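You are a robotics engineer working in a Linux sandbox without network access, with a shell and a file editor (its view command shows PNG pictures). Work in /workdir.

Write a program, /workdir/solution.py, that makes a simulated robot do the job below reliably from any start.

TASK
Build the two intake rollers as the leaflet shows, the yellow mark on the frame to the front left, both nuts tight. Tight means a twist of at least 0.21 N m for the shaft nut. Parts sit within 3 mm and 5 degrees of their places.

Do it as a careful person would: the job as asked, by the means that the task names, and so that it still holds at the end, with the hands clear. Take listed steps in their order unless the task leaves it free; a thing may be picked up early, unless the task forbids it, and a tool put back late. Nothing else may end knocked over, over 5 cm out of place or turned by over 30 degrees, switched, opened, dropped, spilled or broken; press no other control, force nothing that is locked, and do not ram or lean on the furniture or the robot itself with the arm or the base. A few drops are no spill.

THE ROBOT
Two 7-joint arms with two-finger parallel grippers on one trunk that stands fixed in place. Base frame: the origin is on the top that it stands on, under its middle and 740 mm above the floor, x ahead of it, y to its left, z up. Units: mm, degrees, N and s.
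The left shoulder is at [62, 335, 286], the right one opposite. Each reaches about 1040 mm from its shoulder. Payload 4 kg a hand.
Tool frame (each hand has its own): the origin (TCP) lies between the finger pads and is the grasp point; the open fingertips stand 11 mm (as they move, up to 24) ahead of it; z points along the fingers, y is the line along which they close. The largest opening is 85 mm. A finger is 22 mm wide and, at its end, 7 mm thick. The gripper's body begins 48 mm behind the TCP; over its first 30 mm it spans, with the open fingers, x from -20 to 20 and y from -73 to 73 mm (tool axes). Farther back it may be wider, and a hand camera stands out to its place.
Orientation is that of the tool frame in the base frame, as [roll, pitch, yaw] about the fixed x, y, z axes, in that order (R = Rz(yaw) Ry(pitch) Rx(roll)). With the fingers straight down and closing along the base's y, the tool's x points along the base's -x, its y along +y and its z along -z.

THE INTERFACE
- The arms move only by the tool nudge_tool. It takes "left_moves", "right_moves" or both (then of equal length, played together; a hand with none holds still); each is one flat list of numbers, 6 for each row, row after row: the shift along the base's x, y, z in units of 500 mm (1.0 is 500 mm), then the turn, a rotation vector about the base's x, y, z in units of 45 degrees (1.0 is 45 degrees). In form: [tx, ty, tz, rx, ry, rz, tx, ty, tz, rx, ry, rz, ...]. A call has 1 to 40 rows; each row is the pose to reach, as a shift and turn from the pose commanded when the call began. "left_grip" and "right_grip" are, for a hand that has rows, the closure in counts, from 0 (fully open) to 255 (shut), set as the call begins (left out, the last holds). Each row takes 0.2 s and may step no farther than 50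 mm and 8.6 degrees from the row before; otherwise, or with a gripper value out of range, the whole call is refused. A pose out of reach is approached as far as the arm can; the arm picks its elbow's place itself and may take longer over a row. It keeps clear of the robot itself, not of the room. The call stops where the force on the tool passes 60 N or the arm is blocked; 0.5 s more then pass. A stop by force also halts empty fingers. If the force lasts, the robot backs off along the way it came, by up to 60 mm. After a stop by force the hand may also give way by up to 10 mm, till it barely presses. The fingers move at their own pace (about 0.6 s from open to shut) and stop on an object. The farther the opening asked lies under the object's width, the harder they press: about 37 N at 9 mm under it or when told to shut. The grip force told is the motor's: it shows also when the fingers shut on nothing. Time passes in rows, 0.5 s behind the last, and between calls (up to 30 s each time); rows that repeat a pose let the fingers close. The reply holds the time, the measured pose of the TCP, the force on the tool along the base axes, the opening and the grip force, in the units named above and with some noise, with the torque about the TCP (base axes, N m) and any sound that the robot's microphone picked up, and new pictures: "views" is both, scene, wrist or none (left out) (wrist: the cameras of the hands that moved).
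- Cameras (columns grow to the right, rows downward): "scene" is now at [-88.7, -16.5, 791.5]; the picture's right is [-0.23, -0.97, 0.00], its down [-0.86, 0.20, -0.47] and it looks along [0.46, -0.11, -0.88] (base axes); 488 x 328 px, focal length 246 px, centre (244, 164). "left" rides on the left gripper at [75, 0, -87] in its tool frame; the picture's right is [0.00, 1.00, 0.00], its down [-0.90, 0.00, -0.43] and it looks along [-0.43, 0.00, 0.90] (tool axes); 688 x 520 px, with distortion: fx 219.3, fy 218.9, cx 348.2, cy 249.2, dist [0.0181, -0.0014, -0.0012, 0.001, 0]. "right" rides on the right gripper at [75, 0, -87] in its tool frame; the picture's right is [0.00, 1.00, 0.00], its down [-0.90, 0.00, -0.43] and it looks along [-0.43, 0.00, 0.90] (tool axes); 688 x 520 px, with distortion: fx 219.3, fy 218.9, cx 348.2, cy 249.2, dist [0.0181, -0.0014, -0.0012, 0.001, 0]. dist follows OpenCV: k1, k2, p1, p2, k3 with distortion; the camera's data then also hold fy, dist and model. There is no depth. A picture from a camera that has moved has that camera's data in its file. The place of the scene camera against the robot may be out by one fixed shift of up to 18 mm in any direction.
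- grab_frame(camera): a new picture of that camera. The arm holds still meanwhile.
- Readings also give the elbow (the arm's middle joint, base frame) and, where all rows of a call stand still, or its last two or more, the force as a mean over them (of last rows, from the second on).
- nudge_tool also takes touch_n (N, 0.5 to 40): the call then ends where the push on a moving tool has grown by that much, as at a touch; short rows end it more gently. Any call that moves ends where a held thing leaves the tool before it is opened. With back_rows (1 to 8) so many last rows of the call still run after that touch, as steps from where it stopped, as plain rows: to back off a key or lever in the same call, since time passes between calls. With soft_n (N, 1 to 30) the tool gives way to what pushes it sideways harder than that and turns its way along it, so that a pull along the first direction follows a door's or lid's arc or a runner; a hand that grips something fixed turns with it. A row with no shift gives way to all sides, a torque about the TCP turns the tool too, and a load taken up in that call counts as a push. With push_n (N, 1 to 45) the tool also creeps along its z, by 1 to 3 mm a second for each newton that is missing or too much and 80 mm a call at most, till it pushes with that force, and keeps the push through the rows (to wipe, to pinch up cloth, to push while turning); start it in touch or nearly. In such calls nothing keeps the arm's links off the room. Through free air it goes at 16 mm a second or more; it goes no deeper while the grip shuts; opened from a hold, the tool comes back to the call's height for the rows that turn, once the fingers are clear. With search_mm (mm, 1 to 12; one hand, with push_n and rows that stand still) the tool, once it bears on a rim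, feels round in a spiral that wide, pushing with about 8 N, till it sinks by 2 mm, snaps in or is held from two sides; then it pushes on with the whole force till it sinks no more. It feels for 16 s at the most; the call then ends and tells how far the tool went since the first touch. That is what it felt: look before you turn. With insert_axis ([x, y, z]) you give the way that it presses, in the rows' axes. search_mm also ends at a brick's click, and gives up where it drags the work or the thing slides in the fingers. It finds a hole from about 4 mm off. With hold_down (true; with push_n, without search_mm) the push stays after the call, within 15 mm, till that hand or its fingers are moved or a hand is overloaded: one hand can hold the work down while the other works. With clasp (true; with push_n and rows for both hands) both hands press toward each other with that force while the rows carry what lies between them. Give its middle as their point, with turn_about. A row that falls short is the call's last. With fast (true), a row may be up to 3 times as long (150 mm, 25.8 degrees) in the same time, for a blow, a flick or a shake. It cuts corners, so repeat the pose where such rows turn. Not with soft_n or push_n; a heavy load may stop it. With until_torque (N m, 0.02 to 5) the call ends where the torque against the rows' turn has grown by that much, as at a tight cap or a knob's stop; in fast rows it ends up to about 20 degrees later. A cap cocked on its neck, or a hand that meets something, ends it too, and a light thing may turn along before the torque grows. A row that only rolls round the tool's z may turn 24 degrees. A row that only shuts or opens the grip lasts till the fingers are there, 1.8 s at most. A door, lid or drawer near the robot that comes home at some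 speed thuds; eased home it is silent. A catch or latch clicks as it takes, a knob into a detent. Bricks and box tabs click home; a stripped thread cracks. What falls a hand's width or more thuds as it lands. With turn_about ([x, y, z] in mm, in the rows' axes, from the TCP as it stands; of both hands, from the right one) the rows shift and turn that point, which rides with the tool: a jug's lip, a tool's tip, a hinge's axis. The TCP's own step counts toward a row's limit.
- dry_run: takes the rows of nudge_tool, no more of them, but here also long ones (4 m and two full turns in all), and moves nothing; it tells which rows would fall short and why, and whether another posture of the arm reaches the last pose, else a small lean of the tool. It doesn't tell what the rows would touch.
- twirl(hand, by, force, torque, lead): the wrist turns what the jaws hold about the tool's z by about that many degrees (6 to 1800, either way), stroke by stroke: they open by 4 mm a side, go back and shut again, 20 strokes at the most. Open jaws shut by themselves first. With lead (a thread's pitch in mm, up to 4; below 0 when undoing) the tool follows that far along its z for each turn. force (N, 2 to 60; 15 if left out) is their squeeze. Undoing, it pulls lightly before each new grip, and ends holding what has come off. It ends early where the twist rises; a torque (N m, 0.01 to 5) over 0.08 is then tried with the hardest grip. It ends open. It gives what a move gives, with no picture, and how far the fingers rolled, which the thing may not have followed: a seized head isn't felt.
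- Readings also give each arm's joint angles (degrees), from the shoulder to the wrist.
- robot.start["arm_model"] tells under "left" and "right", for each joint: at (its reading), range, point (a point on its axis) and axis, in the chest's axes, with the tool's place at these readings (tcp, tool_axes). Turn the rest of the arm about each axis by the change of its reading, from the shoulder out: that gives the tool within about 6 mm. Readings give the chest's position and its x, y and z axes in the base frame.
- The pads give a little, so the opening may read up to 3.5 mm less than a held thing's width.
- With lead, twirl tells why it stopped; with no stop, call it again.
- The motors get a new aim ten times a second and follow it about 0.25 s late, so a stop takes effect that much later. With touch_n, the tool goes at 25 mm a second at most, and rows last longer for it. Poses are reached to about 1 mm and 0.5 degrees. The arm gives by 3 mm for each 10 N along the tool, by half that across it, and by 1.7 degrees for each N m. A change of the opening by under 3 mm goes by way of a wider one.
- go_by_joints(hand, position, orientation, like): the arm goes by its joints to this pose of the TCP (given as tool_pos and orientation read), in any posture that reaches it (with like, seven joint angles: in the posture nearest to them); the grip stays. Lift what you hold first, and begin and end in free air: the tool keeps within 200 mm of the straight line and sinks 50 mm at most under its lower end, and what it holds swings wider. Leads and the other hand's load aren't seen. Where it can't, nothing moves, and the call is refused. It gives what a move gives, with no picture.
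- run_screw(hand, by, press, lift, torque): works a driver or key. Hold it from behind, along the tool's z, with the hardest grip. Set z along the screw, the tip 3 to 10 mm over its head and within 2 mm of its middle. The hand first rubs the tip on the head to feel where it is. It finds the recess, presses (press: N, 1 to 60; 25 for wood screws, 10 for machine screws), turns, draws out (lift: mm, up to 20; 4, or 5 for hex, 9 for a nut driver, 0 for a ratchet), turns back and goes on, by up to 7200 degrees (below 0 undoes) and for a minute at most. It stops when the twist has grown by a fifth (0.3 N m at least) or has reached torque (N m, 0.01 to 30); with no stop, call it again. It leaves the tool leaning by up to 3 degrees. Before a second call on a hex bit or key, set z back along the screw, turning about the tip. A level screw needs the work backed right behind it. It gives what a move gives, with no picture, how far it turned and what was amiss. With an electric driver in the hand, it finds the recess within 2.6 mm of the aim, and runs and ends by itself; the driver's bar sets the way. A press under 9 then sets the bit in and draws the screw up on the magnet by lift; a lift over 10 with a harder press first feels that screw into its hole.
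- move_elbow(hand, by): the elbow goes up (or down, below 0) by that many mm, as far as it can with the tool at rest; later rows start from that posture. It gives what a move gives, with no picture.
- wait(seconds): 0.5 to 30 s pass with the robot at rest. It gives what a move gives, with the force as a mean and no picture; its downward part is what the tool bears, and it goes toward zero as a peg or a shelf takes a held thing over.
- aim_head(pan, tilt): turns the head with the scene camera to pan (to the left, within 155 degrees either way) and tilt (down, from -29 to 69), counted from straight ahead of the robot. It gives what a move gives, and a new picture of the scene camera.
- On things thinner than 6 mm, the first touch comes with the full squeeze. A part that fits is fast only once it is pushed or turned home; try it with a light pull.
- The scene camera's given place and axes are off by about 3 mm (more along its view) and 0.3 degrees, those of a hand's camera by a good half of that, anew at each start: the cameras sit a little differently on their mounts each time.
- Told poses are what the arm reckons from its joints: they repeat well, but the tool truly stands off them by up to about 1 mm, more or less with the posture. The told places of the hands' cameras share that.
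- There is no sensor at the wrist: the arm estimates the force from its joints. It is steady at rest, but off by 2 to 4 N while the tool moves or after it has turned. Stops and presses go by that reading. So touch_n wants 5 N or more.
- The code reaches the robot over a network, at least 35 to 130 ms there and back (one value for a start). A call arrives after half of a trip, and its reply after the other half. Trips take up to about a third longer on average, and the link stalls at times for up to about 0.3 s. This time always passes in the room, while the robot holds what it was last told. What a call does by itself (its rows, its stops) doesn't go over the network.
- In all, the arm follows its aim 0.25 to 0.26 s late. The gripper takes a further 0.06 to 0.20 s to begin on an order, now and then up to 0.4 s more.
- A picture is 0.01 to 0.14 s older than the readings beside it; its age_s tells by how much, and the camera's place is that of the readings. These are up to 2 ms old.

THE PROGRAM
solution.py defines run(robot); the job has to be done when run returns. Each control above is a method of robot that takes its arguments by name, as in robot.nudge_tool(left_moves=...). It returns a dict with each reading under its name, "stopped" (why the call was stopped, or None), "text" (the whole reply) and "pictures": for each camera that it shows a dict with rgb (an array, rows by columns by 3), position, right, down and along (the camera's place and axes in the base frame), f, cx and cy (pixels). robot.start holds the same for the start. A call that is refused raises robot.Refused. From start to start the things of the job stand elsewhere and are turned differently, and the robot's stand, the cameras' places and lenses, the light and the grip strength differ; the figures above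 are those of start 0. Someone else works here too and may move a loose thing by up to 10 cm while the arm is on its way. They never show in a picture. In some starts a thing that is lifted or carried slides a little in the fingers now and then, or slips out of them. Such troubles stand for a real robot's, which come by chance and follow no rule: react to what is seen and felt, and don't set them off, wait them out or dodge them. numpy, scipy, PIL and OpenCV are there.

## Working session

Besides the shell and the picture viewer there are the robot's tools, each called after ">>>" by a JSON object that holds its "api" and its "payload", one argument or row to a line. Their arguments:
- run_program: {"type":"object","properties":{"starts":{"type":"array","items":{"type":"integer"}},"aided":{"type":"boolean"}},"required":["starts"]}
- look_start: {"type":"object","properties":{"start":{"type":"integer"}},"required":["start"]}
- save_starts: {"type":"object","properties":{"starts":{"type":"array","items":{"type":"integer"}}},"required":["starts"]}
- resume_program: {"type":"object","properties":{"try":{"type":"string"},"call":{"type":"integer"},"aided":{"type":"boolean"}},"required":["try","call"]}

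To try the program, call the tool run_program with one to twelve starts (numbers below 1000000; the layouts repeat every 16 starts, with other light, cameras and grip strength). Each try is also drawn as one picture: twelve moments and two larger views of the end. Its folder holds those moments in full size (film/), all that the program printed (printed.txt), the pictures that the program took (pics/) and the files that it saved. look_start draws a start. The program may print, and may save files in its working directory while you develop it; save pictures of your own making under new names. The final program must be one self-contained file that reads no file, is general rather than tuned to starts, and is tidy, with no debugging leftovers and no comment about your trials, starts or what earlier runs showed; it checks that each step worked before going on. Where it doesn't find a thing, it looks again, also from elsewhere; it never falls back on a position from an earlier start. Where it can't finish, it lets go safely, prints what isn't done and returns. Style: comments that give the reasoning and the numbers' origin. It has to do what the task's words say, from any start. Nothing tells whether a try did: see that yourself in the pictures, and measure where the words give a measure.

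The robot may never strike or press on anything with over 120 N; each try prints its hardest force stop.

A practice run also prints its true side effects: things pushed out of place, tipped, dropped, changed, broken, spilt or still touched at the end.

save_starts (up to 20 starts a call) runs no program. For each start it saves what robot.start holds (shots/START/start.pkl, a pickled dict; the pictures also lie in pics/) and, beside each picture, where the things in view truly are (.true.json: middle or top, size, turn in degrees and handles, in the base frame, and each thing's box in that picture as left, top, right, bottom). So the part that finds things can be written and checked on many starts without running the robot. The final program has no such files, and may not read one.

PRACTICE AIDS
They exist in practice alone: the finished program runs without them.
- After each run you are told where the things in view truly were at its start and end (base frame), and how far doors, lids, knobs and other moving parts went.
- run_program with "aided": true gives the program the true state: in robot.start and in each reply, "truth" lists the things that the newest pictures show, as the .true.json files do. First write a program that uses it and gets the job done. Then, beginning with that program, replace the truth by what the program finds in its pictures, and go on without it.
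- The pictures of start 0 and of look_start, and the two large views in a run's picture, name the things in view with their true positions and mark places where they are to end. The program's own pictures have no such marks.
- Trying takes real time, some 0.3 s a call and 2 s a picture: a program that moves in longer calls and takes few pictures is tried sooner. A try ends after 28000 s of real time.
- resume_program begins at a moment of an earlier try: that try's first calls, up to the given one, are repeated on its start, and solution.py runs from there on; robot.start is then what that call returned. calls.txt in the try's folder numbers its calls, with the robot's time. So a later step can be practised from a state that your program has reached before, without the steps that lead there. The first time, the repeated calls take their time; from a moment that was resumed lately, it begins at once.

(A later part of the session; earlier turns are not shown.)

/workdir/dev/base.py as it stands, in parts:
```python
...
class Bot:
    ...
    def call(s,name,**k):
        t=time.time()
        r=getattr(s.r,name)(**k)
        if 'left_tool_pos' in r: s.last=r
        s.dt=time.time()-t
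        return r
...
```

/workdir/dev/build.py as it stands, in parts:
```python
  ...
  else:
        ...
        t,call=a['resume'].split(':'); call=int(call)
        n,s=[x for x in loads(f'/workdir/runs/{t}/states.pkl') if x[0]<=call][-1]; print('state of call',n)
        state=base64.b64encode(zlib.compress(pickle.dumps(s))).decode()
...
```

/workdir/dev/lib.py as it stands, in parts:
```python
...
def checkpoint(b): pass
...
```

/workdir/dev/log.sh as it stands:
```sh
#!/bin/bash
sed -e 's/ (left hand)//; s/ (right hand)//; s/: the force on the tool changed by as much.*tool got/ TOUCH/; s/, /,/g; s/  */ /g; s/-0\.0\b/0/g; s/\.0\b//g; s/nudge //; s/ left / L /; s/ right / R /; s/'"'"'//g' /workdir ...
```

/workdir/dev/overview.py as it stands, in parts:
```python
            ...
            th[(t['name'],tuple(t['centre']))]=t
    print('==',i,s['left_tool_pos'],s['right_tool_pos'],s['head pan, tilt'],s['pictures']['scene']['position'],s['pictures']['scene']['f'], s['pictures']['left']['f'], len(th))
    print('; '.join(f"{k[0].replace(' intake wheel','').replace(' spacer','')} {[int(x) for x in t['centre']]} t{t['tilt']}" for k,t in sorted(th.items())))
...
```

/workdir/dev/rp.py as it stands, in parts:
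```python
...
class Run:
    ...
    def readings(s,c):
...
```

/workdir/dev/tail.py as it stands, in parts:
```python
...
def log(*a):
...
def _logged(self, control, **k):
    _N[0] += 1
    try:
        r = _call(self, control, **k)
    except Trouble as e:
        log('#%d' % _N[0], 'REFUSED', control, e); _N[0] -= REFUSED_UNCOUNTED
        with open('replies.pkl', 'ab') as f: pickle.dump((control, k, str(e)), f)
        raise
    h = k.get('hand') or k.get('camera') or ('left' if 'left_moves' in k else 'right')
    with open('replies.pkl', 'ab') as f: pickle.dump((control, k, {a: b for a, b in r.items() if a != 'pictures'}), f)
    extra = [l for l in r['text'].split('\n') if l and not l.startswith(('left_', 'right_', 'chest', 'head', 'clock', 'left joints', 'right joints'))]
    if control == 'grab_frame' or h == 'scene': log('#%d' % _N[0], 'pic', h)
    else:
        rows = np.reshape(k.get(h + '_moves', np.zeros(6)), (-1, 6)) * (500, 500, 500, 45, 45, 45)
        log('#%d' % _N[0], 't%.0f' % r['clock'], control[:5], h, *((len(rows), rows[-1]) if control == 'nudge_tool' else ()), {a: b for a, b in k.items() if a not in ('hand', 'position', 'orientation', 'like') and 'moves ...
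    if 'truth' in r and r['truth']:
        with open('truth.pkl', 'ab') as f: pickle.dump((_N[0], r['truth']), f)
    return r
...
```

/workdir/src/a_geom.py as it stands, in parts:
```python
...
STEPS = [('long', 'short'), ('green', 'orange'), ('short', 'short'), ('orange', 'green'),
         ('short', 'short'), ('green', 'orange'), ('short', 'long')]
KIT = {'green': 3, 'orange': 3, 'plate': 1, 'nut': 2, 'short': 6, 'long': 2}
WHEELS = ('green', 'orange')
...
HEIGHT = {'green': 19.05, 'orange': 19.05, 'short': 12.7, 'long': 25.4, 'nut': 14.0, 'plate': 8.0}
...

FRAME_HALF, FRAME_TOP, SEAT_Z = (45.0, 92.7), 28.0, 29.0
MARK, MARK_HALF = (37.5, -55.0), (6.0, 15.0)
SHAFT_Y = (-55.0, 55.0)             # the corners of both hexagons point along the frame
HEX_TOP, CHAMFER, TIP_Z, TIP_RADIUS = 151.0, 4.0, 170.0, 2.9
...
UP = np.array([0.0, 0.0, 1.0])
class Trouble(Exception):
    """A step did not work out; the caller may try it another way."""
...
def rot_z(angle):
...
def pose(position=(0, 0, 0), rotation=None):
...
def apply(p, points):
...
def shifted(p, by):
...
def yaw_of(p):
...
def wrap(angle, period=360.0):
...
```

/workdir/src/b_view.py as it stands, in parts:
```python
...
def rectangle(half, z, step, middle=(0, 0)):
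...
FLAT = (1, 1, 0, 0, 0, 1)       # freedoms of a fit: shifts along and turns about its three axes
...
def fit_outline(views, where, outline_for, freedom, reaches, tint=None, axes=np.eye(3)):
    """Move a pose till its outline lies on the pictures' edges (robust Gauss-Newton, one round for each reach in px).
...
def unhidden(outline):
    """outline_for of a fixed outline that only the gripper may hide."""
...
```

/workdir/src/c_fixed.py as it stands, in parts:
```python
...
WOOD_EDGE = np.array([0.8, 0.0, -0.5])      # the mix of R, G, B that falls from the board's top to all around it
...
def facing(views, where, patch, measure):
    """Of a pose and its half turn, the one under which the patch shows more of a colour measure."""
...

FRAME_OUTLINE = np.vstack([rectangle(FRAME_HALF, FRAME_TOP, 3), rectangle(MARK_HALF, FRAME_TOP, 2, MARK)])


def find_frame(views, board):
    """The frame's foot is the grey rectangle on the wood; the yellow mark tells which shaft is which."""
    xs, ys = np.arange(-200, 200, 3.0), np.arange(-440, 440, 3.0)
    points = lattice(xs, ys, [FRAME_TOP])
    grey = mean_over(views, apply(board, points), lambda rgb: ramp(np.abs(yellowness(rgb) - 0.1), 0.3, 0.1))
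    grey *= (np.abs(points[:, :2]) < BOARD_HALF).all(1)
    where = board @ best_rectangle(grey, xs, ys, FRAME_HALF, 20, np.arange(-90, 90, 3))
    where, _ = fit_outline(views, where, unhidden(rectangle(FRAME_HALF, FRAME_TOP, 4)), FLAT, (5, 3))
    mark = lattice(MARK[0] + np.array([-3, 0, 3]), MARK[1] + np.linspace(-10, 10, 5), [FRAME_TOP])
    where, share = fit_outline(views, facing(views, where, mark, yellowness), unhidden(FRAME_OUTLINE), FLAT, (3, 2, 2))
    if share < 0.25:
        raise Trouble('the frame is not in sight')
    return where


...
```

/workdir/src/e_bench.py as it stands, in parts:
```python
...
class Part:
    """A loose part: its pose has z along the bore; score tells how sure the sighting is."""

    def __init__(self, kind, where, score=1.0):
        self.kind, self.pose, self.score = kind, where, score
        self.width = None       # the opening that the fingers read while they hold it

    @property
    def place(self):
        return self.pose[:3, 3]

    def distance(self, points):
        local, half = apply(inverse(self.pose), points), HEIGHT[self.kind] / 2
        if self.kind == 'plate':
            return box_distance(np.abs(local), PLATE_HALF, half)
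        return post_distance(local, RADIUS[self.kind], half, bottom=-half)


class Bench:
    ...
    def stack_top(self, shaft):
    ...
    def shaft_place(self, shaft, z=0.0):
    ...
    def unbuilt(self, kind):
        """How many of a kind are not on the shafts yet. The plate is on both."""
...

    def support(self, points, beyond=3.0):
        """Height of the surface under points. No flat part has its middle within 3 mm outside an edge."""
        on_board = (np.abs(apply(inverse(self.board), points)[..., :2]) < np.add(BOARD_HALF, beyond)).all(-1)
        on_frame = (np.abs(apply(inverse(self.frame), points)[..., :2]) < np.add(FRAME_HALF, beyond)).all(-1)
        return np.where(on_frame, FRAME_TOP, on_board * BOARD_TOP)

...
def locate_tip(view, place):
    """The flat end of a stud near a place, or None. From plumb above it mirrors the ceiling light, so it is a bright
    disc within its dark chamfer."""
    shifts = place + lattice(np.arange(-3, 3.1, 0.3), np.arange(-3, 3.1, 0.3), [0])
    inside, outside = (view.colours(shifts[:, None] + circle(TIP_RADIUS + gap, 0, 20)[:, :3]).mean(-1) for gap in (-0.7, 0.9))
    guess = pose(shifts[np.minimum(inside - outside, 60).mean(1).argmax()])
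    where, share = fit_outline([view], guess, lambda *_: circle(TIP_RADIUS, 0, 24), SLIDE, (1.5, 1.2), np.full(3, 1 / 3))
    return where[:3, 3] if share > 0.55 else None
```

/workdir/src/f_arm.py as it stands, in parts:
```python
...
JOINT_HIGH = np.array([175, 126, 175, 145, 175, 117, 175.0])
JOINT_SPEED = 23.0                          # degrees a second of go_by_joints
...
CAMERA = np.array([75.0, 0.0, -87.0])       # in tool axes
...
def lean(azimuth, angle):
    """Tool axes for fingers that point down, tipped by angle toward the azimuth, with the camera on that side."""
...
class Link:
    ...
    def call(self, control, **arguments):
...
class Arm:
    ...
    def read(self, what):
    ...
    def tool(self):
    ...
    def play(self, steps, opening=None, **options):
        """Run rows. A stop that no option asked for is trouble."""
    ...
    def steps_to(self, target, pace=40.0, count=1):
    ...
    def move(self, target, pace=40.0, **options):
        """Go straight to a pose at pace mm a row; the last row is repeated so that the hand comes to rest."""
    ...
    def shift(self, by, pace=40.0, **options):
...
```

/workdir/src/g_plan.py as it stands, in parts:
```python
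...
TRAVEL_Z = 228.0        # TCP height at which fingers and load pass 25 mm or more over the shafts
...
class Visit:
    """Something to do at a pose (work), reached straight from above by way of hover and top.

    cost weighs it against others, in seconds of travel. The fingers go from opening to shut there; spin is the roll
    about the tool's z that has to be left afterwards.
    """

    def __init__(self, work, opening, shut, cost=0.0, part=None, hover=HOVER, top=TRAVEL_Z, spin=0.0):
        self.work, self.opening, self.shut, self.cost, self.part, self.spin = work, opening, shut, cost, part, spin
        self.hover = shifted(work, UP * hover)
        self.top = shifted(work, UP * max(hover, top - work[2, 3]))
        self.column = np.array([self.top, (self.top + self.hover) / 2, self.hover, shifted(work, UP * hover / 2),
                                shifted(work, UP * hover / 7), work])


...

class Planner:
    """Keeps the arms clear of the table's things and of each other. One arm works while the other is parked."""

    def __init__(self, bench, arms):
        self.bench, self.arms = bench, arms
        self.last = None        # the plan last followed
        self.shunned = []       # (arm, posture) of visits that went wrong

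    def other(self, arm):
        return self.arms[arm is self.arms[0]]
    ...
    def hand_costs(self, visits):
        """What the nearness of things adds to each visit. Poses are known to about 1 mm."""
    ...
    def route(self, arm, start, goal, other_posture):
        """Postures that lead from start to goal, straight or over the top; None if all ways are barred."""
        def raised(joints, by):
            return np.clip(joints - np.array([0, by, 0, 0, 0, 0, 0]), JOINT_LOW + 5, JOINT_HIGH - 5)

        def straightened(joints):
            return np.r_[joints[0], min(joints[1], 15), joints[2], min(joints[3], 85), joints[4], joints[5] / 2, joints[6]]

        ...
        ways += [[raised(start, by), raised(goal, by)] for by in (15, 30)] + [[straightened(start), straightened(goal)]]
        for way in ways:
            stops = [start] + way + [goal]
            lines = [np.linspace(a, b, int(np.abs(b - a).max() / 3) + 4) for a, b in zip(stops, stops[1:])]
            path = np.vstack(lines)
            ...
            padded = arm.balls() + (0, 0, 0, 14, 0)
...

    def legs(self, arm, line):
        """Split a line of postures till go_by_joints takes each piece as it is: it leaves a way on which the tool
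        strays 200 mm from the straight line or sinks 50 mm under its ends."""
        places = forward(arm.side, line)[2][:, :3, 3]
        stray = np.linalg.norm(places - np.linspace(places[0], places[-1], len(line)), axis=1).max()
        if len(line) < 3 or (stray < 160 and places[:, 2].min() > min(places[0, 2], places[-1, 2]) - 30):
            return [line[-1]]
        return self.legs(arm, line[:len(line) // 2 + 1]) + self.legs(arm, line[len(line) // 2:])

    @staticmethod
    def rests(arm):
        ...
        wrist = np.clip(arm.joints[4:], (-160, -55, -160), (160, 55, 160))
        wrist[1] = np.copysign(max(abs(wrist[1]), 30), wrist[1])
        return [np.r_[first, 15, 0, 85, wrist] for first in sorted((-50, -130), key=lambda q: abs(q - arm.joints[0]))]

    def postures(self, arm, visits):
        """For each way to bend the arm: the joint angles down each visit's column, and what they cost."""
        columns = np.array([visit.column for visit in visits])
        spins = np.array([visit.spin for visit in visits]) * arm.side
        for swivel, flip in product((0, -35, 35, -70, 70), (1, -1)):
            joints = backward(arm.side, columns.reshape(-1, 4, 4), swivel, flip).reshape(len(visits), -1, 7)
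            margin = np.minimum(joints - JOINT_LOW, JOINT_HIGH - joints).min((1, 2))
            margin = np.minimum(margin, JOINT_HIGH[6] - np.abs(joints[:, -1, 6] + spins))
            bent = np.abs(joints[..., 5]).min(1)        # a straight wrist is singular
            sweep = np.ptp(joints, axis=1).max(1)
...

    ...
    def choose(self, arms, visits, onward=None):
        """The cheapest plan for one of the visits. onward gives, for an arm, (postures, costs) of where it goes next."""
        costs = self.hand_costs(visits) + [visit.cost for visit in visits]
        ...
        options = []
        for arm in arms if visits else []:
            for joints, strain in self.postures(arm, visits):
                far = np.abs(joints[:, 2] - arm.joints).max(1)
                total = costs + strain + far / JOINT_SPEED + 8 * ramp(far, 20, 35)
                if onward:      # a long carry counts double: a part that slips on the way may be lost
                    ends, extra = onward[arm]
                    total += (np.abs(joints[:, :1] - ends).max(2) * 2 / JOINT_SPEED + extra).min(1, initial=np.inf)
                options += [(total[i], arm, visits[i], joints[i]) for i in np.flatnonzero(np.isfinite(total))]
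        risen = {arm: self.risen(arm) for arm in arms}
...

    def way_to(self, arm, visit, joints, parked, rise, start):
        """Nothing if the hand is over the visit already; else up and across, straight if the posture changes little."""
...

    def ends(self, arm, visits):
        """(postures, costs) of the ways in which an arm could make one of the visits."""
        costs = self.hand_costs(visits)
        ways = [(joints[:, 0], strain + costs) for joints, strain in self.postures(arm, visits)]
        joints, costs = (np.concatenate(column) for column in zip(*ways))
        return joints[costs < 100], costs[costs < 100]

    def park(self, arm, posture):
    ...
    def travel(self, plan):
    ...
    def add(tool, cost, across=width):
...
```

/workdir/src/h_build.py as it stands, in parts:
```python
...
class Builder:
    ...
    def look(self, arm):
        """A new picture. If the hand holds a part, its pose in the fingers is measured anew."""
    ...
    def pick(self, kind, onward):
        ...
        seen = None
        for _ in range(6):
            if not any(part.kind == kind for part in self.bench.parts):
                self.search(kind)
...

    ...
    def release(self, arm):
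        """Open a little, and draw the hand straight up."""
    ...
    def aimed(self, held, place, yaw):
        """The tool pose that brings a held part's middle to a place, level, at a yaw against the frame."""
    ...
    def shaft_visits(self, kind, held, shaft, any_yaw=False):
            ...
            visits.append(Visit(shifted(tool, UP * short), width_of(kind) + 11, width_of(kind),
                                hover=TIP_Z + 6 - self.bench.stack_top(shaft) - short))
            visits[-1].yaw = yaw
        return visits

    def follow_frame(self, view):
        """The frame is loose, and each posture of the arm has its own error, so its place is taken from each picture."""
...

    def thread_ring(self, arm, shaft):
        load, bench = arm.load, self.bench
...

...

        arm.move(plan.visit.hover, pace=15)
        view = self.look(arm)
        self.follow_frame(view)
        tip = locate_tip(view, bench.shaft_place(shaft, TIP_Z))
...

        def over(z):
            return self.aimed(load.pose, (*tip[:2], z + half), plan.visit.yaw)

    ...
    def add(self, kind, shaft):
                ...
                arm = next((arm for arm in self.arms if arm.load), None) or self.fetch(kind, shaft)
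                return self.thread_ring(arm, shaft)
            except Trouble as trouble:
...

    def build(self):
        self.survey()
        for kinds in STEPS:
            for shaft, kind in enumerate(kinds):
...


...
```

View /workdir/dev/a.png

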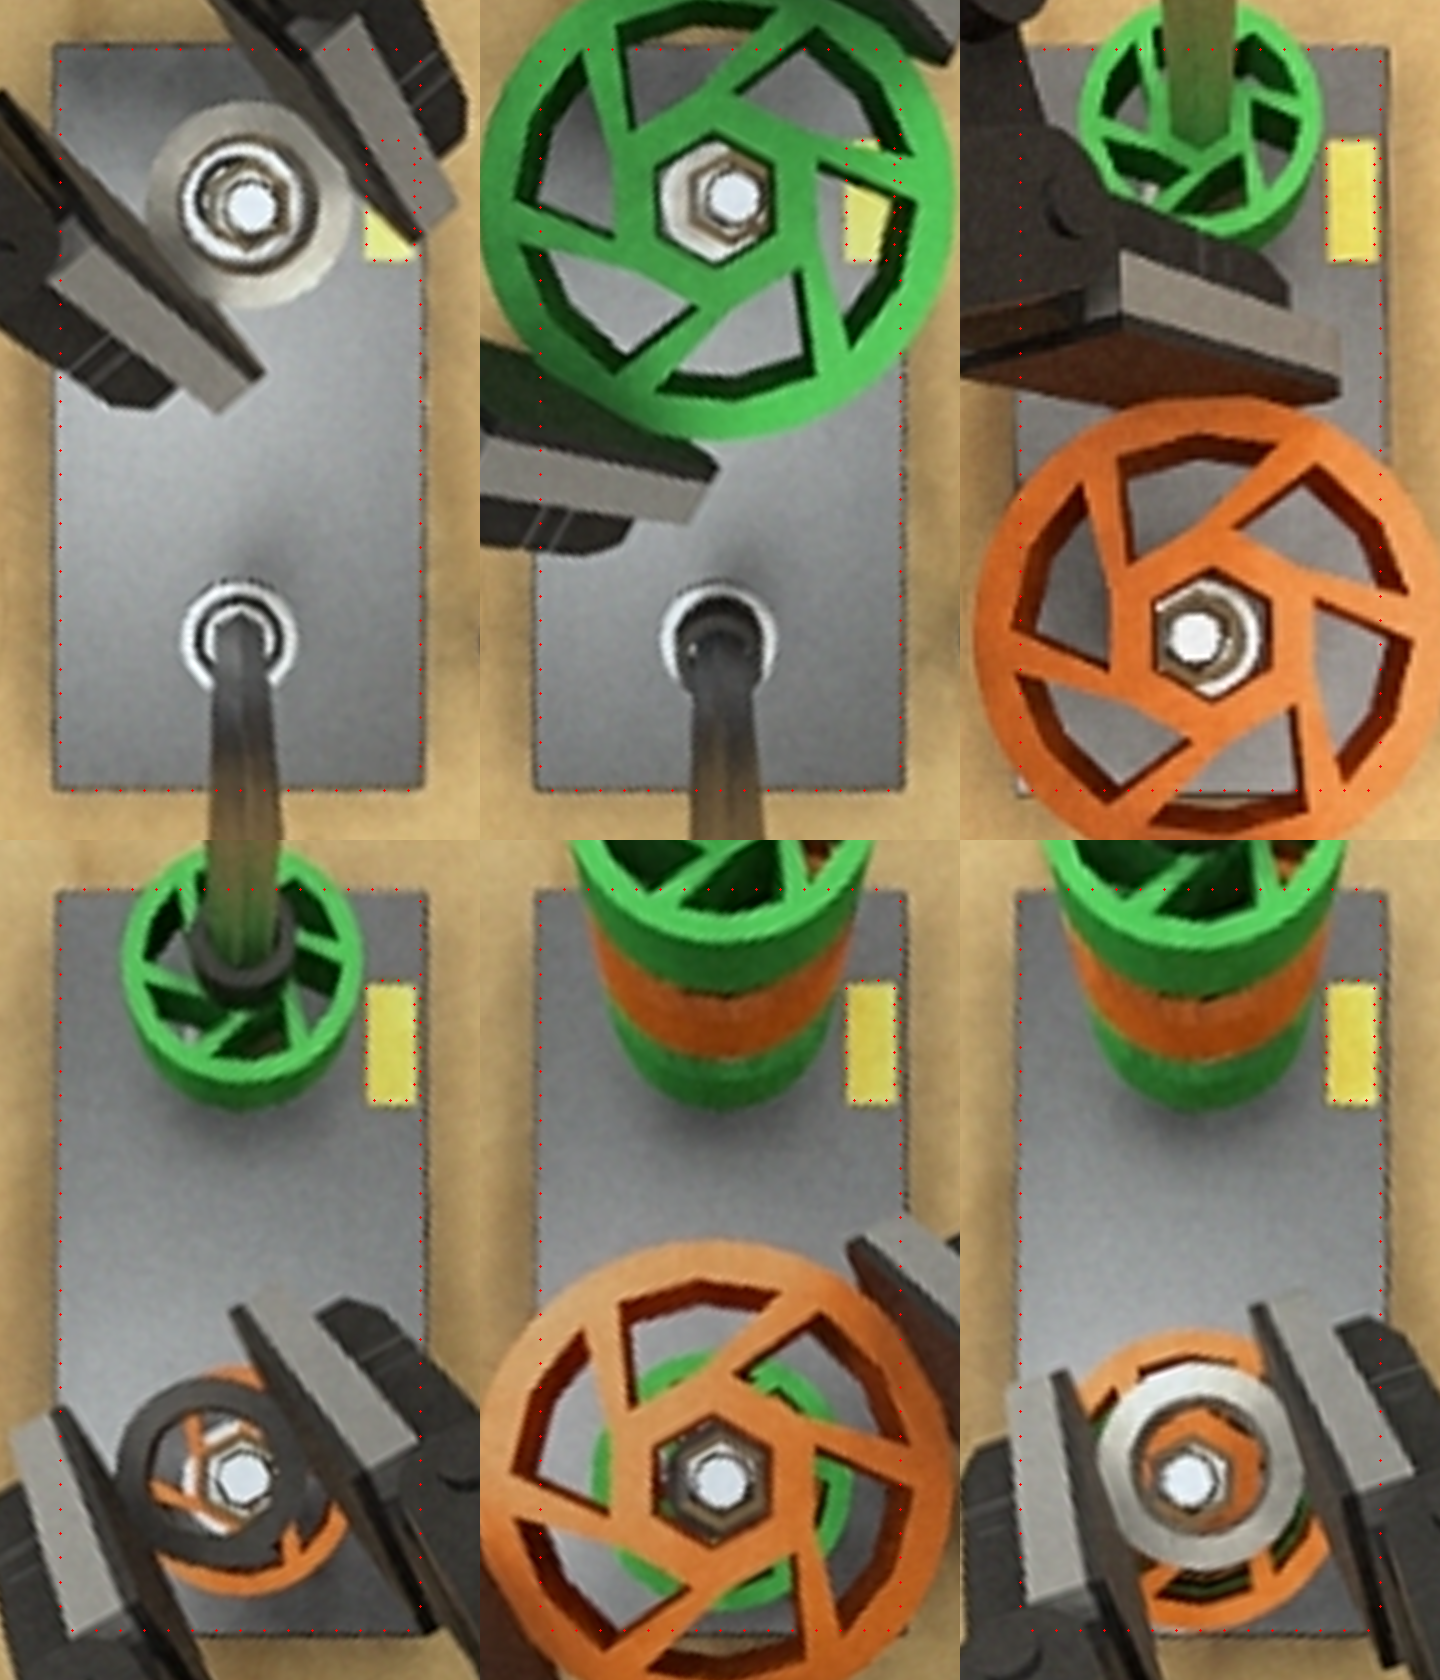

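```bash
cd /workdir/dev && cat > t7.py <<'E'
from rp import *
R=Run('013_start2')
r=R.readings(99); print(r['left_joint angles'],r['left_tool_pos'],r['right_joint angles'],r['right_tool_pos'],r['right_orientation']); k=R.calls[100][1]; print({a:np.round(b,1) if a!='hand' else b for a,b in k.items()})
for n in ('013_start0','013_start1','013_start2','013_start3'):
    R=Run(n)
    for c,x in R.calls.items():
        if x[0]=='go_by_joints' and c>4 and (c<101 or n!='013_start2'):
            h=x[1]['hand']; r=R.readings(c-1); print(n[-1],c,h[0],np.round(r[h+'_joint angles']).astype(int),np.round(x[1]['like']).astype(int),'REF' if isinstance(x[2],str) else round(x[2]['clock']-r['clock'],1), round(1.4+np.abs(np.subtract(r[h+'_joint angles'],x[1]['like'])).max()/23,1))
E
python3 t7.py
```

```text
[-46.3, 15.0, 5.0, 84.9, 142.6, -56.0, -55.9] [532.0, 662.1, 403.9] [13.5, 46.2, 2.0, 63.5, -42.1, 71.1, 98.2] [625.7, -7.6, 227.5] [180.0, -38.2, 95.9]
{'hand': 'right', 'position': array([725. , 230.3, 353.1]), 'orientation': array([179.4, -67.8,  42.5]), 'like': array([ 39.8,  44. ,   1. ,  68.2, -90.3,   2.9,  91. ])}
0 16 r [-13  -7   9 111  -3  66  23] [-50  15   0  85  -3  55  23] 12.6 3.0
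0 17 l [ 27   6  -9  98   7  67 -37] [ 22  52   0  50  39  75 -92] 3.5 3.8
0 27 l [ 22  53   0  49  39  76 -92] [  68   47    0   62   33   92 -124] 3.2 3.4
0 36 l [  67   45    0   64   30   89 -122] [   7   29    0   75   30   71 -122] 5.7 4.0
0 37 l [   7   30    0   74   30   72 -122] [ -50   15    0   85   30   55 -122] 3.2 3.9
0 38 r [-50  15   0  85  -3  55  23] [-15  31   0  74 -21  64  62] 2.9 3.1
0 39 r [-15  31   0  74 -21  64  62] [ 20  47   0  62 -40  74 100] 2.9 3.1
1 16 l [ 27   6  -9  98   8  67 -38] [-50  15   0  85   8  55 -38] 14.3 4.7
1 17 r [-13  -7   9 111  -3  66  23] [ 23  57   0  41 -38  88 101] 4.6 4.8
2 16 l [ 27   6  -9  98   7  67 -38] [-50  15   0  85   7  55 -38] 13.8 4.7
2 17 r [-12  -7  10 111  -3  66  23] [ 26  26   5  75 -18  62  41] 2.6 3.1
2 18 r [ 25  26   3  75 -17  62  41] [ 61  57   0  41 -32  58  58] 2.3 3.0
2 29 r [ 60  57  -3  41 -29  58  58] [ 18  43  -2  68 -31  68  96] 4.1 3.2
2 30 r [ 18  44  -2  68 -31  68  96] [-24  30   0  95 -33  79 134] 2.6 3.2
2 40 r [-26  30  -3  95 -32  78 133] [ 20  41   0  73 -39  76 113] 2.9 3.4
2 49 r [ 21  42   0  70 -35  78 111] [-50  15   0  85 -35  55 111] 6.3 4.5
2 50 l [-49  15   2  85   6  55 -37] [-30  23   1  89  72  -6 -51] 4.2 4.3
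2 51 l [-33  23  -3  89  71  -4 -48] [-11  31   0  93 138 -67 -64] 4.0 4.3
2 70 l [ -3  34  -4  88 144 -75 -57] [-50  15   0  85 144 -55 -57] 4.1 3.4
2 71 r [-50  15   0  85 -36  55 112] [  8  41   0  74 -35  83 122] 3.3 3.9
2 100 r [ 14  46   2  64 -42  71  98] [ 40  44   1  68 -90   3  91] REF 4.4
3 16 r [-14  -7   8 112  -3  66  23] [-50  15   0  85  -3  55  23] 12.7 3.0
3 17 l [ 26   6  -9  98   7  68 -38] [  31   40    0   77   41   70 -107] 4.2 4.4
3 80 l [  50   32   -9   93   49   65 -113] [   0   23   -5   89   49   60 -113] 4.2 3.6
3 81 l [   0   23   -5   89   49   60 -113] [ -50   15    0   85   49   55 -113] 3.0 3.6
3 82 r [-50  15   0  85  -3  55  23] [ 12  34   0  68  18  61 -31] 3.5 4.1
3 83 r [ 12  34   1  68  17  62 -31] [ 71  52   0  52  39  67 -84] 3.4 4.0
3 121 r [  70   41   14   77   36   70 -110] [   9   28    7   81   36   63 -110] 5.5 4.1
3 122 r [   8   27    6   82   37   62 -110] [ -50   15    0   85   36   55 -110] 3.3 3.9
3 123 l [ -48   15    4   85   48   54 -112] [-20  30   2  76  96 -14 -89] 4.4 4.4
3 124 l [-20  30   3  76  96 -15 -90] [  6  44   0  68 142 -80 -67] 4.0 4.2
3 143 l [  2  38   1  81 146 -84 -50] [-50  15   0  85 146 -55 -50] 3.7 3.6
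3 144 r [ -48   15    3   85   35   54 -109] [  21   29    0   97   34   77 -132] 3.8 4.4
3 154 r [  21   29    1   97   34   76 -131] [ 27  26 -35 107  69  42 -92] 3.4 3.1
3 163 r [ 30  26 -31 106  67  40 -91] [  29   39    0   79   41   69 -107] 2.9 2.7
3 182 r [  62   54   -7   47   43   89 -106] [   6   35   -4   66   43   72 -106] 5.0 3.8
3 183 r [   5   35   -6   66   44   72 -106] [ -50   15    0   85   43   55 -106] 3.1 3.8
3 194 l [-61  22   8 108 148 -79 -36] [ 12  34   0  87 139 -69 -66] 4.3 4.6
3 203 l [ 14  34   3  87 138 -70 -65] [  16   28   19   96   71    2 -111] 5.7 4.5
3 204 l [  16   27   19   96   66    2 -105] [  19   22   35  104    4   74 -157] 4.3 4.5
3 214 l [  12   34   33   91    2   91 -147] [  45   37    0   81   34   83 -128] 2.6 2.8
3 223 l [  46   37    2   81   33   83 -127] [  40   26   35  107   11   79 -141] 2.7 2.8
3 233 l [  42   26   38  108   11   79 -140] [  56   34    0   87   41   69 -114] 2.9 3.0
3 242 l [  57   34    2   87   40   68 -113] [ 14  31   1  92  87   4 -90] 4.5 4.2
3 243 l [ 16  31   4  92  85   2 -89] [-28  28   0  98 135 -61 -67] 4.0 4.2
3 268 l [ -5  42  -8  72 148 -80 -64] [-50  15   0  85 147 -55 -55] 2.8 3.4
3 269 r [ -47   15    4   85   42   54 -105] [ -27   25    3   76   68   20 -101] 2.5 2.9
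3 270 r [ -26   25    4   76   68   20 -101] [ -9  34   2  67  93 -12 -97] 3.1 2.8
3 271 r [ -8  34   4  67  93 -13 -99] [ 27  53   0  49 141 -75 -90] 4.7 4.1
3 290 r [ 21  42   2  72 141 -78 -68] [-50  15   0  85 141 -55 -68] 4.7 4.5
```

```bash
cd /workdir && python3 - <<'E'
def sub(f,*pairs):
    s=open('src/'+f).read()
    for a,b in zip(pairs[::2],pairs[1::2]):
        assert s.count(a)==1,(f,a,s.count(a)); s=s.replace(a,b)
    open('src/'+f,'w').write(s)
open('dev/ed.py','w').write('''def sub(f,*pairs):
    f='/workdir/src/'+f; s=open(f).read()
    for a,b in zip(pairs[::2],pairs[1::2]):
        assert s.count(a)==1,(f,a,s.count(a)); s=s.replace(a,b)
    open(f,'w').write(s)
def span(f,a,b,new):
    """replace from the start of a up to (not including) b"""
    f='/workdir/src/'+f; s=open(f).read(); assert s.count(a)==1,(a,s.count(a)); i=s.index(a); j=s.index(b,i+1) if b else len(s)
    open(f,'w').write(s[:i]+new+s[j:])
''')
exec(open('dev/ed.py').read())
sub('a_geom.py',"(45.0, 92.7)","(46.2, 93.0)","(37.5, -55.0)","(38.0, -55.0)")
sub('c_fixed.py',"""FRAME_OUTLINE = np.vstack([rectangle(FRAME_HALF, FRAME_TOP, 3), rectangle(MARK_HALF, FRAME_TOP, 2, MARK)])
""","""# The foot's edge runs the other way round, so that the yellower side is on the same hand as at the mark.
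FRAME_OUTLINE = np.vstack([rectangle(FRAME_HALF, FRAME_TOP, 3) * (1, 1, 1, -1, -1, -1),
                           rectangle(MARK_HALF, FRAME_TOP, 2, MARK)])
""","unhidden(rectangle(FRAME_HALF, FRAME_TOP, 4)), FLAT, (5, 3))","unhidden(rectangle(FRAME_HALF, FRAME_TOP, 4)), FLAT, (5, 3), -WOOD_EDGE)",
"""    where, share = fit_outline(views, facing(views, where, mark, yellowness), unhidden(FRAME_OUTLINE), FLAT, (3, 2, 2))
""","""    where = facing(views, where, mark, yellowness)
    where, share = fit_outline(views, where, unhidden(FRAME_OUTLINE), FLAT, (3, 2, 2), WOOD_EDGE)
""")
sub('g_plan.py',"""    cost weighs it against others, in seconds of travel. The fingers go from opening to shut there; spin is the roll
    about the tool's z that has to be left afterwards.
""","""    cost weighs it against others, in seconds of travel. The fingers go from opening to shut there. part is the one to
    be taken; yaw is that of a held part against the frame.
""","top=TRAVEL_Z, spin=0.0","top=TRAVEL_Z, yaw=0.0","self.part, self.spin = work, opening, shut, cost, part, spin","self.part, self.yaw = work, opening, shut, cost, part, yaw",
"""        spins = np.array([visit.spin for visit in visits]) * arm.side
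""","","""            margin = np.minimum(margin, JOINT_HIGH[6] - np.abs(joints[:, -1, 6] + spins))
""","",
'''        strays 200 mm from the straight line or sinks 50 mm under its ends."""
''','''        strays 200 mm from the straight line or sinks 50 mm under its ends. No piece ends with the wrist straight,
        where a pose no longer tells the posture."""
''',"""        if len(line) < 3 or (stray < 160 and places[:, 2].min() > min(places[0, 2], places[-1, 2]) - 30):
            return [line[-1]]
        return self.legs(arm, line[:len(line) // 2 + 1]) + self.legs(arm, line[len(line) // 2:])
""","""        cuts = [i for i in range(1, len(line) - 1) if abs(line[i, 5]) > 20]
        if not cuts or (stray < 160 and places[:, 2].min() > min(places[0, 2], places[-1, 2]) - 30):
            return [line[-1]]
        cut = min(cuts, key=lambda i: abs(i - len(line) / 2))
        return self.legs(arm, line[:cut + 1]) + self.legs(arm, line[cut:])
""","""        for way in ways:
            stops = [start] + way + [goal]
""","""        for way in ways:
            stops = [start] + [wrist_bent(joints) for joints in way] + [goal]
""","""        wrist[1] = np.copysign(max(abs(wrist[1]), 30), wrist[1])
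        return [np.r_[first, 15, 0, 85, wrist] for first in sorted((-50, -130), key=lambda q: abs(q - arm.joints[0]))]
""","""        swings = sorted((-50, -130), key=lambda angle: abs(angle - arm.joints[0]))
        return [wrist_bent(np.r_[angle, 15, 0, 85, wrist]) for angle in swings]
""",'''class Planner:
''','''def wrist_bent(joints):
    return np.r_[joints[:5], np.copysign(max(abs(joints[5]), 30), joints[5]), joints[6]]


class Planner:
''',
'''onward gives, for an arm, (postures, costs) of where it goes next."""''','''onward gives, for each arm, the ends of the carry to the shaft."""''',
"""                    ends, extra = onward[arm]
                    total += (np.abs(joints[:, :1] - ends).max(2) * 2 / JOINT_SPEED + extra).min(1, initial=np.inf)
""","""                    total += (np.abs(joints[:, :1] - ends).max(2) * 2 / JOINT_SPEED + extra).min(1, initial=np.inf)
""","""        for arm in arms if visits else []:
""","""        for arm in arms if visits else []:
            if onward:
                ends, extra, azimuths = onward[arm]
                extra = extra + np.array([self.mismatch(visit, azimuths) for visit in visits])
""",'''    def way_to(self''','''    def mismatch(self, visit, azimuths):
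        """Cost of arriving at the shaft at each azimuth after a grip: a wheel's hexagon fits only every 60 degrees."""
        turned = yaw_of(visit.part.pose) + azimuths - yaw_of(visit.work) - yaw_of(self.bench.frame)
        return 30.0 * (visit.part.kind in WHEELS) * (np.abs(wrap(turned - 30, 60)) > 6.5)

    def way_to(self''',
'''        """(postures, costs) of the ways in which an arm could make one of the visits."""
        costs = self.hand_costs(visits)
        ways = [(joints[:, 0], strain + costs) for joints, strain in self.postures(arm, visits)]
        joints, costs = (np.concatenate(column) for column in zip(*ways))
        return joints[costs < 100], costs[costs < 100]
''','''        """(postures, costs, azimuths) of the ways in which an arm could make one of the visits."""
        costs, azimuths = self.hand_costs(visits), [yaw_of(visit.work) for visit in visits]
        ways = [(joints[:, 0], strain + costs, azimuths) for joints, strain in self.postures(arm, visits)]
        joints, costs, azimuths = (np.concatenate(column) for column in zip(*ways))
        return joints[costs < 100], costs[costs < 100], azimuths[costs < 100]
''')
sub('e_bench.py',"np.arange(-3, 3.1, 0.3), np.arange(-3, 3.1, 0.3)","np.arange(-4.5, 4.6, 0.3), np.arange(-4.5, 4.6, 0.3)")
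sub('h_build.py',""" - short))
            visits[-1].yaw = yaw
""",""" - short, yaw=yaw))
            if kind in ('plate', 'nut'):        # the hand steps back from there to look at the studs
                visits[-1].column[1] = visits[-1].hover @ pose((-145 if kind == 'plate' else -75, 0, 0))
""")
span('h_build.py',"    def follow_frame(","    def thread_ring(",'''    def find_tip(self, arm, shaft):
        """Where this arm, in this posture, sees a stud's tip. The frame is loose, so its model follows half way."""
        expected = self.bench.shaft_place(shaft, TIP_Z)
        tip = locate_tip(self.look(arm), expected)
        log('tip', None if tip is None else tip - expected)  # DEV
        if tip is None:
            raise Trouble('the stud is not where it should be')
        self.bench.frame = shifted(self.bench.frame, (tip - expected) / 2)
        return tip

    def sight_tip(self, arm, shaft, ahead):
        """Step till the stud is that far ahead of the plumb line from the camera, and find its tip."""
        arm.shift((self.bench.shaft_place(shaft) - apply(arm.tool, CAMERA + (ahead, 0, 0))) * (1, 1, 0), pace=25)
        return self.find_tip(arm, shaft)

    def fit_plate(self, arm, _):
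        load, bench = arm.load, self.bench
        plan = self.planner.choose([arm], self.shaft_visits('plate', load.pose, 0))
        self.planner.travel(plan)
        arm.move(plan.visit.hover, pace=15)
        for ahead in (30, 20):  # DEV
            try: self.sight_tip(arm, 0, ahead)  # DEV
            except Trouble: pass  # DEV
        first, second = (self.sight_tip(arm, shaft, load.place[0] + 10) for shaft in (0, 1))
        along = second - first
        bench.frame = pose((first + second) / 2 * (1, 1, 0), rot_z(np.degrees(np.arctan2(-along[0], along[1]))))
        log('studs', np.linalg.norm(along), yaw_of(bench.frame))  # DEV

        def over(z):
            return self.aimed(load.pose, bench.frame[:3, 3] + UP * (z + HEIGHT['plate'] / 2), plan.visit.yaw)

        for z in (TIP_Z + 6, TIP_Z + 3):
            arm.move(over(z), pace=15)
            log('plate', arm.steps_to(over(z))[-1])  # DEV
        self.look(arm)
        arm.move(over(bench.stack_top(0) - 2), pace=2, touch_n=6)
        log('plate', arm.steps_to(over(bench.stack_top(0)))[-1])  # DEV
        self.look(arm)
        if apply(arm.tool, load.place)[2] - HEIGHT['plate'] / 2 > HEX_TOP + 4:
            raise Trouble('the plate does not go over the studs')
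        self.release(arm)
        for stack in bench.stacks:
            stack.append('plate')
        arm.shift(UP * (TRAVEL_Z - arm.tool[2, 3]))

    def fit_nut(self, arm, shaft):
        load, bench = arm.load, self.bench
        plan = self.planner.choose([arm], self.shaft_visits('nut', load.pose, shaft))
        self.planner.travel(plan)
        arm.move(plan.visit.hover, pace=15)
        tip = self.sight_tip(arm, shaft, 0)
        axes = lean(yaw_of(plan.visit.work), 0)
        for z in (6, 2):
            arm.move(pose(tip + UP * (z + HEIGHT['nut'] / 2) - axes @ load.place, axes), pace=15)
            log('nut', apply(arm.tool, load.place) - tip)  # DEV
        self.look(arm)
        arm.play(np.zeros((5, 6)), push_n=8, search_mm=2)
        log('nut', apply(arm.tool, load.place) - tip)  # DEV
        self.look(arm)
        arm.load = None
        for _ in range(7):
            reply = self.link.call('twirl', hand=arm.name, by=1800, lead=1.25, torque=0.35)
            log('twirl', apply(arm.tool, load.place) - tip, arm.joints, arm.read('torque') * 100)  # DEV
            self.look(arm)
            if reply['stopped'] or reply['fingers rolled'] < 400:
                break
        arm.shift(UP * (TRAVEL_Z - arm.tool[2, 3]))
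        bench.stacks[shaft].append('nut')

''')
span('h_build.py',"""        view = self.look(arm)
        self.follow_frame(view)""","\n        def over(z)","""        tip = self.find_tip(arm, shaft)
""")
sub('h_build.py',"return self.thread_ring(arm, shaft)","return {'plate': self.fit_plate, 'nut': self.fit_nut}.get(kind, self.thread_ring)(arm, shaft)")
span('h_build.py',"        for kinds in STEPS:","\n\ndef run","""        for kind, shaft in JOBS[self.bench.built:]:
            checkpoint(self)  # DEV
            self.add(kind, shaft)
        checkpoint(self)  # DEV
""")
sub('a_geom.py',"KIT = {","JOBS = [(kind, shaft) for kinds in STEPS for shaft, kind in enumerate(kinds)] + [('plate', 0), ('nut', 0), ('nut', 1)]\nKIT = {")
sub('e_bench.py',"    def support(self","""    @property
    def built(self):
        return sum(KIT[kind] - self.unbuilt(kind) for kind in KIT)

    def support(self""")
sub('h_build.py',"for _ in range(6):\n            try:","for _ in range(2):\n            try:")
E
sed -i "s/if x\[0\]<=call\]/if x[0]<=int(a.get('state',call))]/" dev/build.py; python3 dev/build.py resume=013_start3:308 state=309 limit=17
```

```text
state of call 309
1841 lines
```

>>> {"api": "resume_program", "payload": {
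  "try": "013_start3",
  "call": 308
}}

```text
start 3: the program ran to its end; ended at 756 s after 154 calls; force stops 0; side effects: none; picture: runs/014_start3/film.png
truly, at the start (base frame, mm): long spacer middle [679.0, -60.0, 13.0], turned -34.0 degrees; green intake wheel middle [420.0, -75.0, 21.0], turned 107.0 degrees; short spacer middle [550.0, -170.0, 18.0], turned 14.0 degrees; orange intake wheel middle [464.0, 270.0, 21.0], turned 32.0 degrees; short spacer middle [351.0, 445.0, 6.0], turned 79.0 degrees; green intake wheel middle [320.0, 374.0, 10.0], turned 2.0 degrees; short spacer middle [570.0, 152.0, 18.0], turned -71.0 degrees; short spacer middle [581.0, 84.0, 18.0], turned -127.0 degrees; orange intake wheel middle [469.0, -361.0, 10.0], turned 100.0 degrees; short spacer middle [639.0, 115.0, 18.0], turned 13.0 degrees; green intake wheel middle [632.0, -234.0, 21.0], turned 125.0 degrees; short spacer middle [317.0, 527.0, 6.0], turned 104.0 degrees; orange intake wheel middle [556.0, 374.0, 21.0], turned -102.0 degrees; long spacer middle [632.0, 219.0, 24.0], turned -67.0 degrees; side plate middle [495.0, -265.0, 26.0], turned 180.0 degrees; shaft nut middle [425.0, 440.0, 19.0], turned 90.0 degrees
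truly, at the end (base frame, mm): long spacer middle [495.0, 35.0, 41.0], turned -8.0 degrees; green intake wheel middle [495.0, 35.0, 63.0], turned 90.0 degrees; orange intake wheel middle [495.0, 145.0, 51.0], turned 31.0 degrees; short spacer middle [495.0, 145.0, 98.0], turned -16.0 degrees; green intake wheel middle [495.0, 35.0, 126.0], turned -90.0 degrees; orange intake wheel middle [495.0, 35.0, 95.0], turned -150.0 degrees; green intake wheel middle [495.0, 145.0, 82.0], turned 150.0 degrees; orange intake wheel middle [495.0, 145.0, 114.0], turned -149.0 degrees; side plate middle [495.0, 91.0, 154.0], turned -90.0 degrees; shaft nut middle [509.0, 275.0, 19.0], turned 113.0 degrees; shaft nut middle [500.0, 440.0, 19.0], turned 90.0 degrees; intake frame middle [495.0, 90.0, 90.0], turned 90.0 degrees; intake kit board middle [515.0, 90.0, 11.0], turned 90.0 degrees; intake leaflet middle [205.0, -3.0, 133.0], turned 101.0 degrees
nut: the part never sat well in the fingers
nut: the part never sat well in the fingers
EXC Trouble('gave up')
```

```bash
cd /workdir/dev; ./log.sh 014_start3 | head -84 | cut -c1-190 | grep -v "^board"; C=$(./log.sh 014_start3 | grep ' pic ' | head -12 | cut -d' ' -f1 | tr -d '#' | paste -sd,); python3 rp.py 4 1.3 208,100,488,400 014_start3:$C
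```

```text
== checkpoint 308 (7 7) clock 527.70 real 0
#309 t529 L 3 [0 0 42.1 0 0 0] -> [496.2 152.9 227.8] F [3.6 -1.9 -0.8] op 33.20
#310 t532 go_by L -> [525.2 666.2 398.2] F [2.7 0.2 0.5] op 33.20 [2.2 -0.1 2.9 0.2 -1.2 -0.3 0.8]
travel R [494 -265.8 41.2] cost 0.00 [0] (1 1) [8 22 0 94 0 64 -8] [8 39 0 107 0 34 -8]
#311 t537 go_by R -> [702.9 -556.2 400.6] F [2.9 7.9 -0.8] op 32.80 [-0.7 -0.1 -0.6 -0.1 -0.5 0 0.5]
#312 t540 go_by R -> [494.2 -265.6 228.6] F [3 4.3 1.2] op 32.80 [-1.1 0 -1.5 -0.2 0.9 0.1 -0.8]
#313 t542 R 5 [-80.2 -0.4 -127.4 0.2 0.1 0.1] {right_grip: 101} -> [414 -266.4 101] F [4 3.9 1.1] op 51.50
#314 pic right
#315 t543 R 3 [80 0.6 0.2 -0.3 -0.2 0.1] -> [494.1 -265.6 100.6] F [3.5 4.9 1.6] op 51.50
#316 pic right
found ((plate [494.3 -264.6 26] 0.00 30.18 (0.44 0.78)))
travel R [494.3 -264.6 41.2] cost 0.00 [0] () [9 22 0 94 0 64 -8] [9 39 0 107 0 34 -8]
#317 t545 R 2 [0.2 1 -19.4 0.1 -0.1 0.1] {right_grip: 101} -> [493.7 -264.1 81.6] F [3.4 5.4 1.7] op 51.50
#318 t547 R 10 [0.6 -0.5 -40.4 0.1 0 -0.4] {touch_n: 8} -> [494.3 -265 40.9] F [1.4 0.9 -0.7] op 51.50
#319 t548 R 2 [0 0 0 0 0 0] {right_grip: 170} -> [494.4 -265 41.1] F [1.2 0.7 -0.7] op 38.00
#320 t551 R 9 [-0.1 0.4 186.9 0.1 0.5 0.1] -> [494.7 -265.2 228.4] F [-0.1 -0.2 -2] op 38.00
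#321 pic right
held plate [0.1 0.3 15.7] moved [0.4 -0.3 -0.6] [0 0.2 0] 0.80
travel R [494.6 90.7 169.4] cost 0.00 [0] (1) [44 44 0 55 0 80 47] [44 46 0 62 -1 71 47]
#322 t554 go_by R -> [494.6 90.7 227.9] F [0.9 -2.6 -3.5] op 38.00 [-0.5 0 -0.6 0.1 0.2 -0.1 -0.1]
#323 t556 R 4 [0 0 -32.2 -0.2 -0.1 0.2] -> [495 90.5 195.6] F [-1 -1.4 -1.8] op 38.00
#324 t558 R 8 [1.7 -158.7 0 0 0 0] -> [496.1 -68.5 196.1] F [0.4 -1.4 -2.3] op 38.00
#325 pic right
held plate [0.4 -0.2 15.3] moved [-0.6 0.3 0.4] [-0.1 0 0] 0.79
tip [-1.1 -0.8 0]
#326 t559 R 2 [-0.1 9.9 0 0 0 0] -> [496.3 -58.5 195.6] F [-0.5 -2.1 -2.4] op 38.00
#327 pic right
held plate [0.5 -0.3 15.6] moved [-0.1 0.1 -0.3] [0 0 0] 0.78
tip [-0.5 -0.4 0]
#328 t560 R 2 [-0.7 9.2 0 0 0 0] -> [496 -48.6 196.3] F [-0.8 -1.9 -2.2] op 38.00
#329 pic right
held plate [0.4 0 15.5] moved [0.3 -0.1 0.1] [0 0 0] 0.78
tip [-0.1 0 0]
#330 t562 R 6 [-1.3 109.4 0 0 0 0] -> [494.7 60.6 196.2] F [-0.5 -3.3 -2.7] op 38.00
#331 pic right
held plate [0.6 -0.3 15.3] moved [-0.3 0.2 0.2] [0.1 0 0] 0.78
tip [0.7 -0.1 0]
studs 109.88 0.11
#332 t564 R 3 [0.1 29 -0.9 0.2 0 -0.6] -> [494.9 89.1 195.1] F [-1.2 -3 -3.6] op 38.00
plate [-0.1 0.5 0.2 0.2 0 0]
#333 t565 R 2 [-0.1 0.5 -2.8 0.2 0 0] -> [494.6 90 192.3] F [-0.7 -3.1 -2.7] op 38.00
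plate [0.2 -0.4 0 0.2 0 0]
#334 pic right
held plate [0.4 -0.1 15.6] moved [0.2 -0.2 -0.2] [0 0 0] 0.74
#335 t568 R 14 [-0.1 -0.2 -25.1 0.2 0 -0.1] {touch_n: 6} -> [494.8 90.2 169.2] F [1 -0.5 3.4] op 38.00
plate [-0.3 -0.4 0 -0.2 0 -0.1]
#336 pic right
held plate [0.6 0.1 15.3] moved [0.1 0.1 0.2] [-0.3 0 0] 0.64
#337 t570 R 2 [0 0 0 0 0 0] {right_grip: 109} -> [494.3 90.1 167] F [1.1 0.5 -0.2] op 49.20
#338 t571 R 3 [0 0 30 0 0 0] -> [494.2 90.2 197.4] F [0.3 2.5 -0.8] op 49.20
#339 t572 R 2 [0 0 30.6 0 0 0] -> [494.8 89.4 228.3] F [0.5 1.4 0.5] op 49.20
== checkpoint 339 (8 8) clock 571.70 real 85
#340 t576 go_by R -> [642.2 -375.6 298.8] F [0.8 4 0.1] op 49.20 [-0.2 0.2 -0.1 -0.3 0 0.4 0.1]
#341 t578 go_by R -> [411.3 -751.2 356.9] F [1 4.8 0.6] op 49.20 [0.9 -0.2 1.5 0.3 -0.7 -0.1 0.7]
travel L [424.1 440.4 39.6] cost 0.00 [0] (1 1) [10 17 35 105 -11 61 101] [8 40 35 119 -41 34 128]
#342 t585 go_by L -> [556.1 726.4 388.1] F [0 -1.2 0.4] op 33.20 [-1.2 -0.8 -1.6 0.6 1.8 0.4 -1.4]
#343 t589 go_by L -> [423.9 440.5 228.7] F [1.5 -1.4 0.6] op 33.20 [-1.3 -1.6 -1.9 1 1.5 -0.4 -1.3]
#344 t590 L 5 [-24.5 76 -129.1 -0.1 0.3 -0.1] {left_grip: 125} -> [399.1 516.7 99] F [1.5 -0.8 -0.3] op 43.20
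#345 pic left
#346 t592 L 4 [25 -76.3 0.6 0.1 -0.4 -0.1] -> [424.4 439.9 99.5] F [3.2 -1.1 0.1] op 43.20
#347 pic left
found ((nut [424.8 440.7 19] 0.00 0.99 (0.52 0.78)))
travel L [424.8 440.7 39.6] cost 0.00 [0] () [10 17 35 105 -11 61 101] [8 40 35 119 -41 34 128]
#348 t593 L 2 [0.4 0.8 -19.9 -0.1 0.1 0.4] {left_grip: 125} -> [424.6 441.7 79.4] F [0.1 -2.8 0.1] op 43.20
#349 t596 L 9 [0.2 -1 -39.8 0 0.1 -0.1] {touch_n: 8} -> [425.3 440.3 39.9] F [0.7 2.1 -1.1] op 43.20
#350 t598 L 2 [0 0 0 0 0 0] {left_grip: 197} -> [425.3 440.2 40.1] F [1.1 2.1 -0.6] op 28.00
#351 t600 L 9 [-0.5 0.5 187.9 0 0.1 -0.1] -> [424.4 440.9 228] F [2.1 1.7 -2.5] op 28.00
#352 pic left
held nut [-4.6 -0.1 26.5] moved [-1.2 3.9 -5.4] [3 1 0.2] 0.51
travel L [506.9 278 47.9] cost 0.00 [0] (2) [29 26 35 93 -18 66 82] [28 44 35 106 -39 42 101]
#353 t602 L 6 [82.5 -162.9 0 -1.9 -0.7 -0.1] -> [507.1 277.6 227.3] F [1.5 2.2 -1.5] op 28.00
#354 t603 L 4 [-0.2 0.4 -119.4 0.2 0 0.1] -> [506.6 278.2 108.4] F [1.5 1.8 -1.9] op 28.00
#355 t607 L 14 [0.3 -0.2 -61.5 0.2 0.1 0.1] {touch_n: 8} -> [506.8 278.2 46.7] F [1.5 0.2 2.3] op 28.00
#356 t608 L 2 [0 0 0 0 0 0] {left_grip: 137} -> [506.8 278.1 46.8] F [0.8 -1 2.9] op 39.20
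#357 t609 L 3 [0 0 30 0 0 0] -> [506.9 277.4 76.9] F [2.5 1.9 -0.9] op 39.20
travel L [505.7 281.9 39.6] cost 0.00 [0] () [6 23 0 93 0 64 66] [6 40 0 106 0 34 66]
#358 t611 L 4 [-25.9 80.6 22.7 1.6 0.5 0.1] {left_grip: 125} -> [481.4 359 99.5] F [0 -0.2 0.7] op 43.20
#359 pic left
#360 t612 L 4 [24.3 -77.1 0.1 0.1 -0.1 -0.2] -> [505.1 281.4 99.6] F [-0.4 1.3 1.8] op 43.20
#361 pic left
found ((nut [507 277.9 19] 0.00 59.55 (0.42 0.84)))
```

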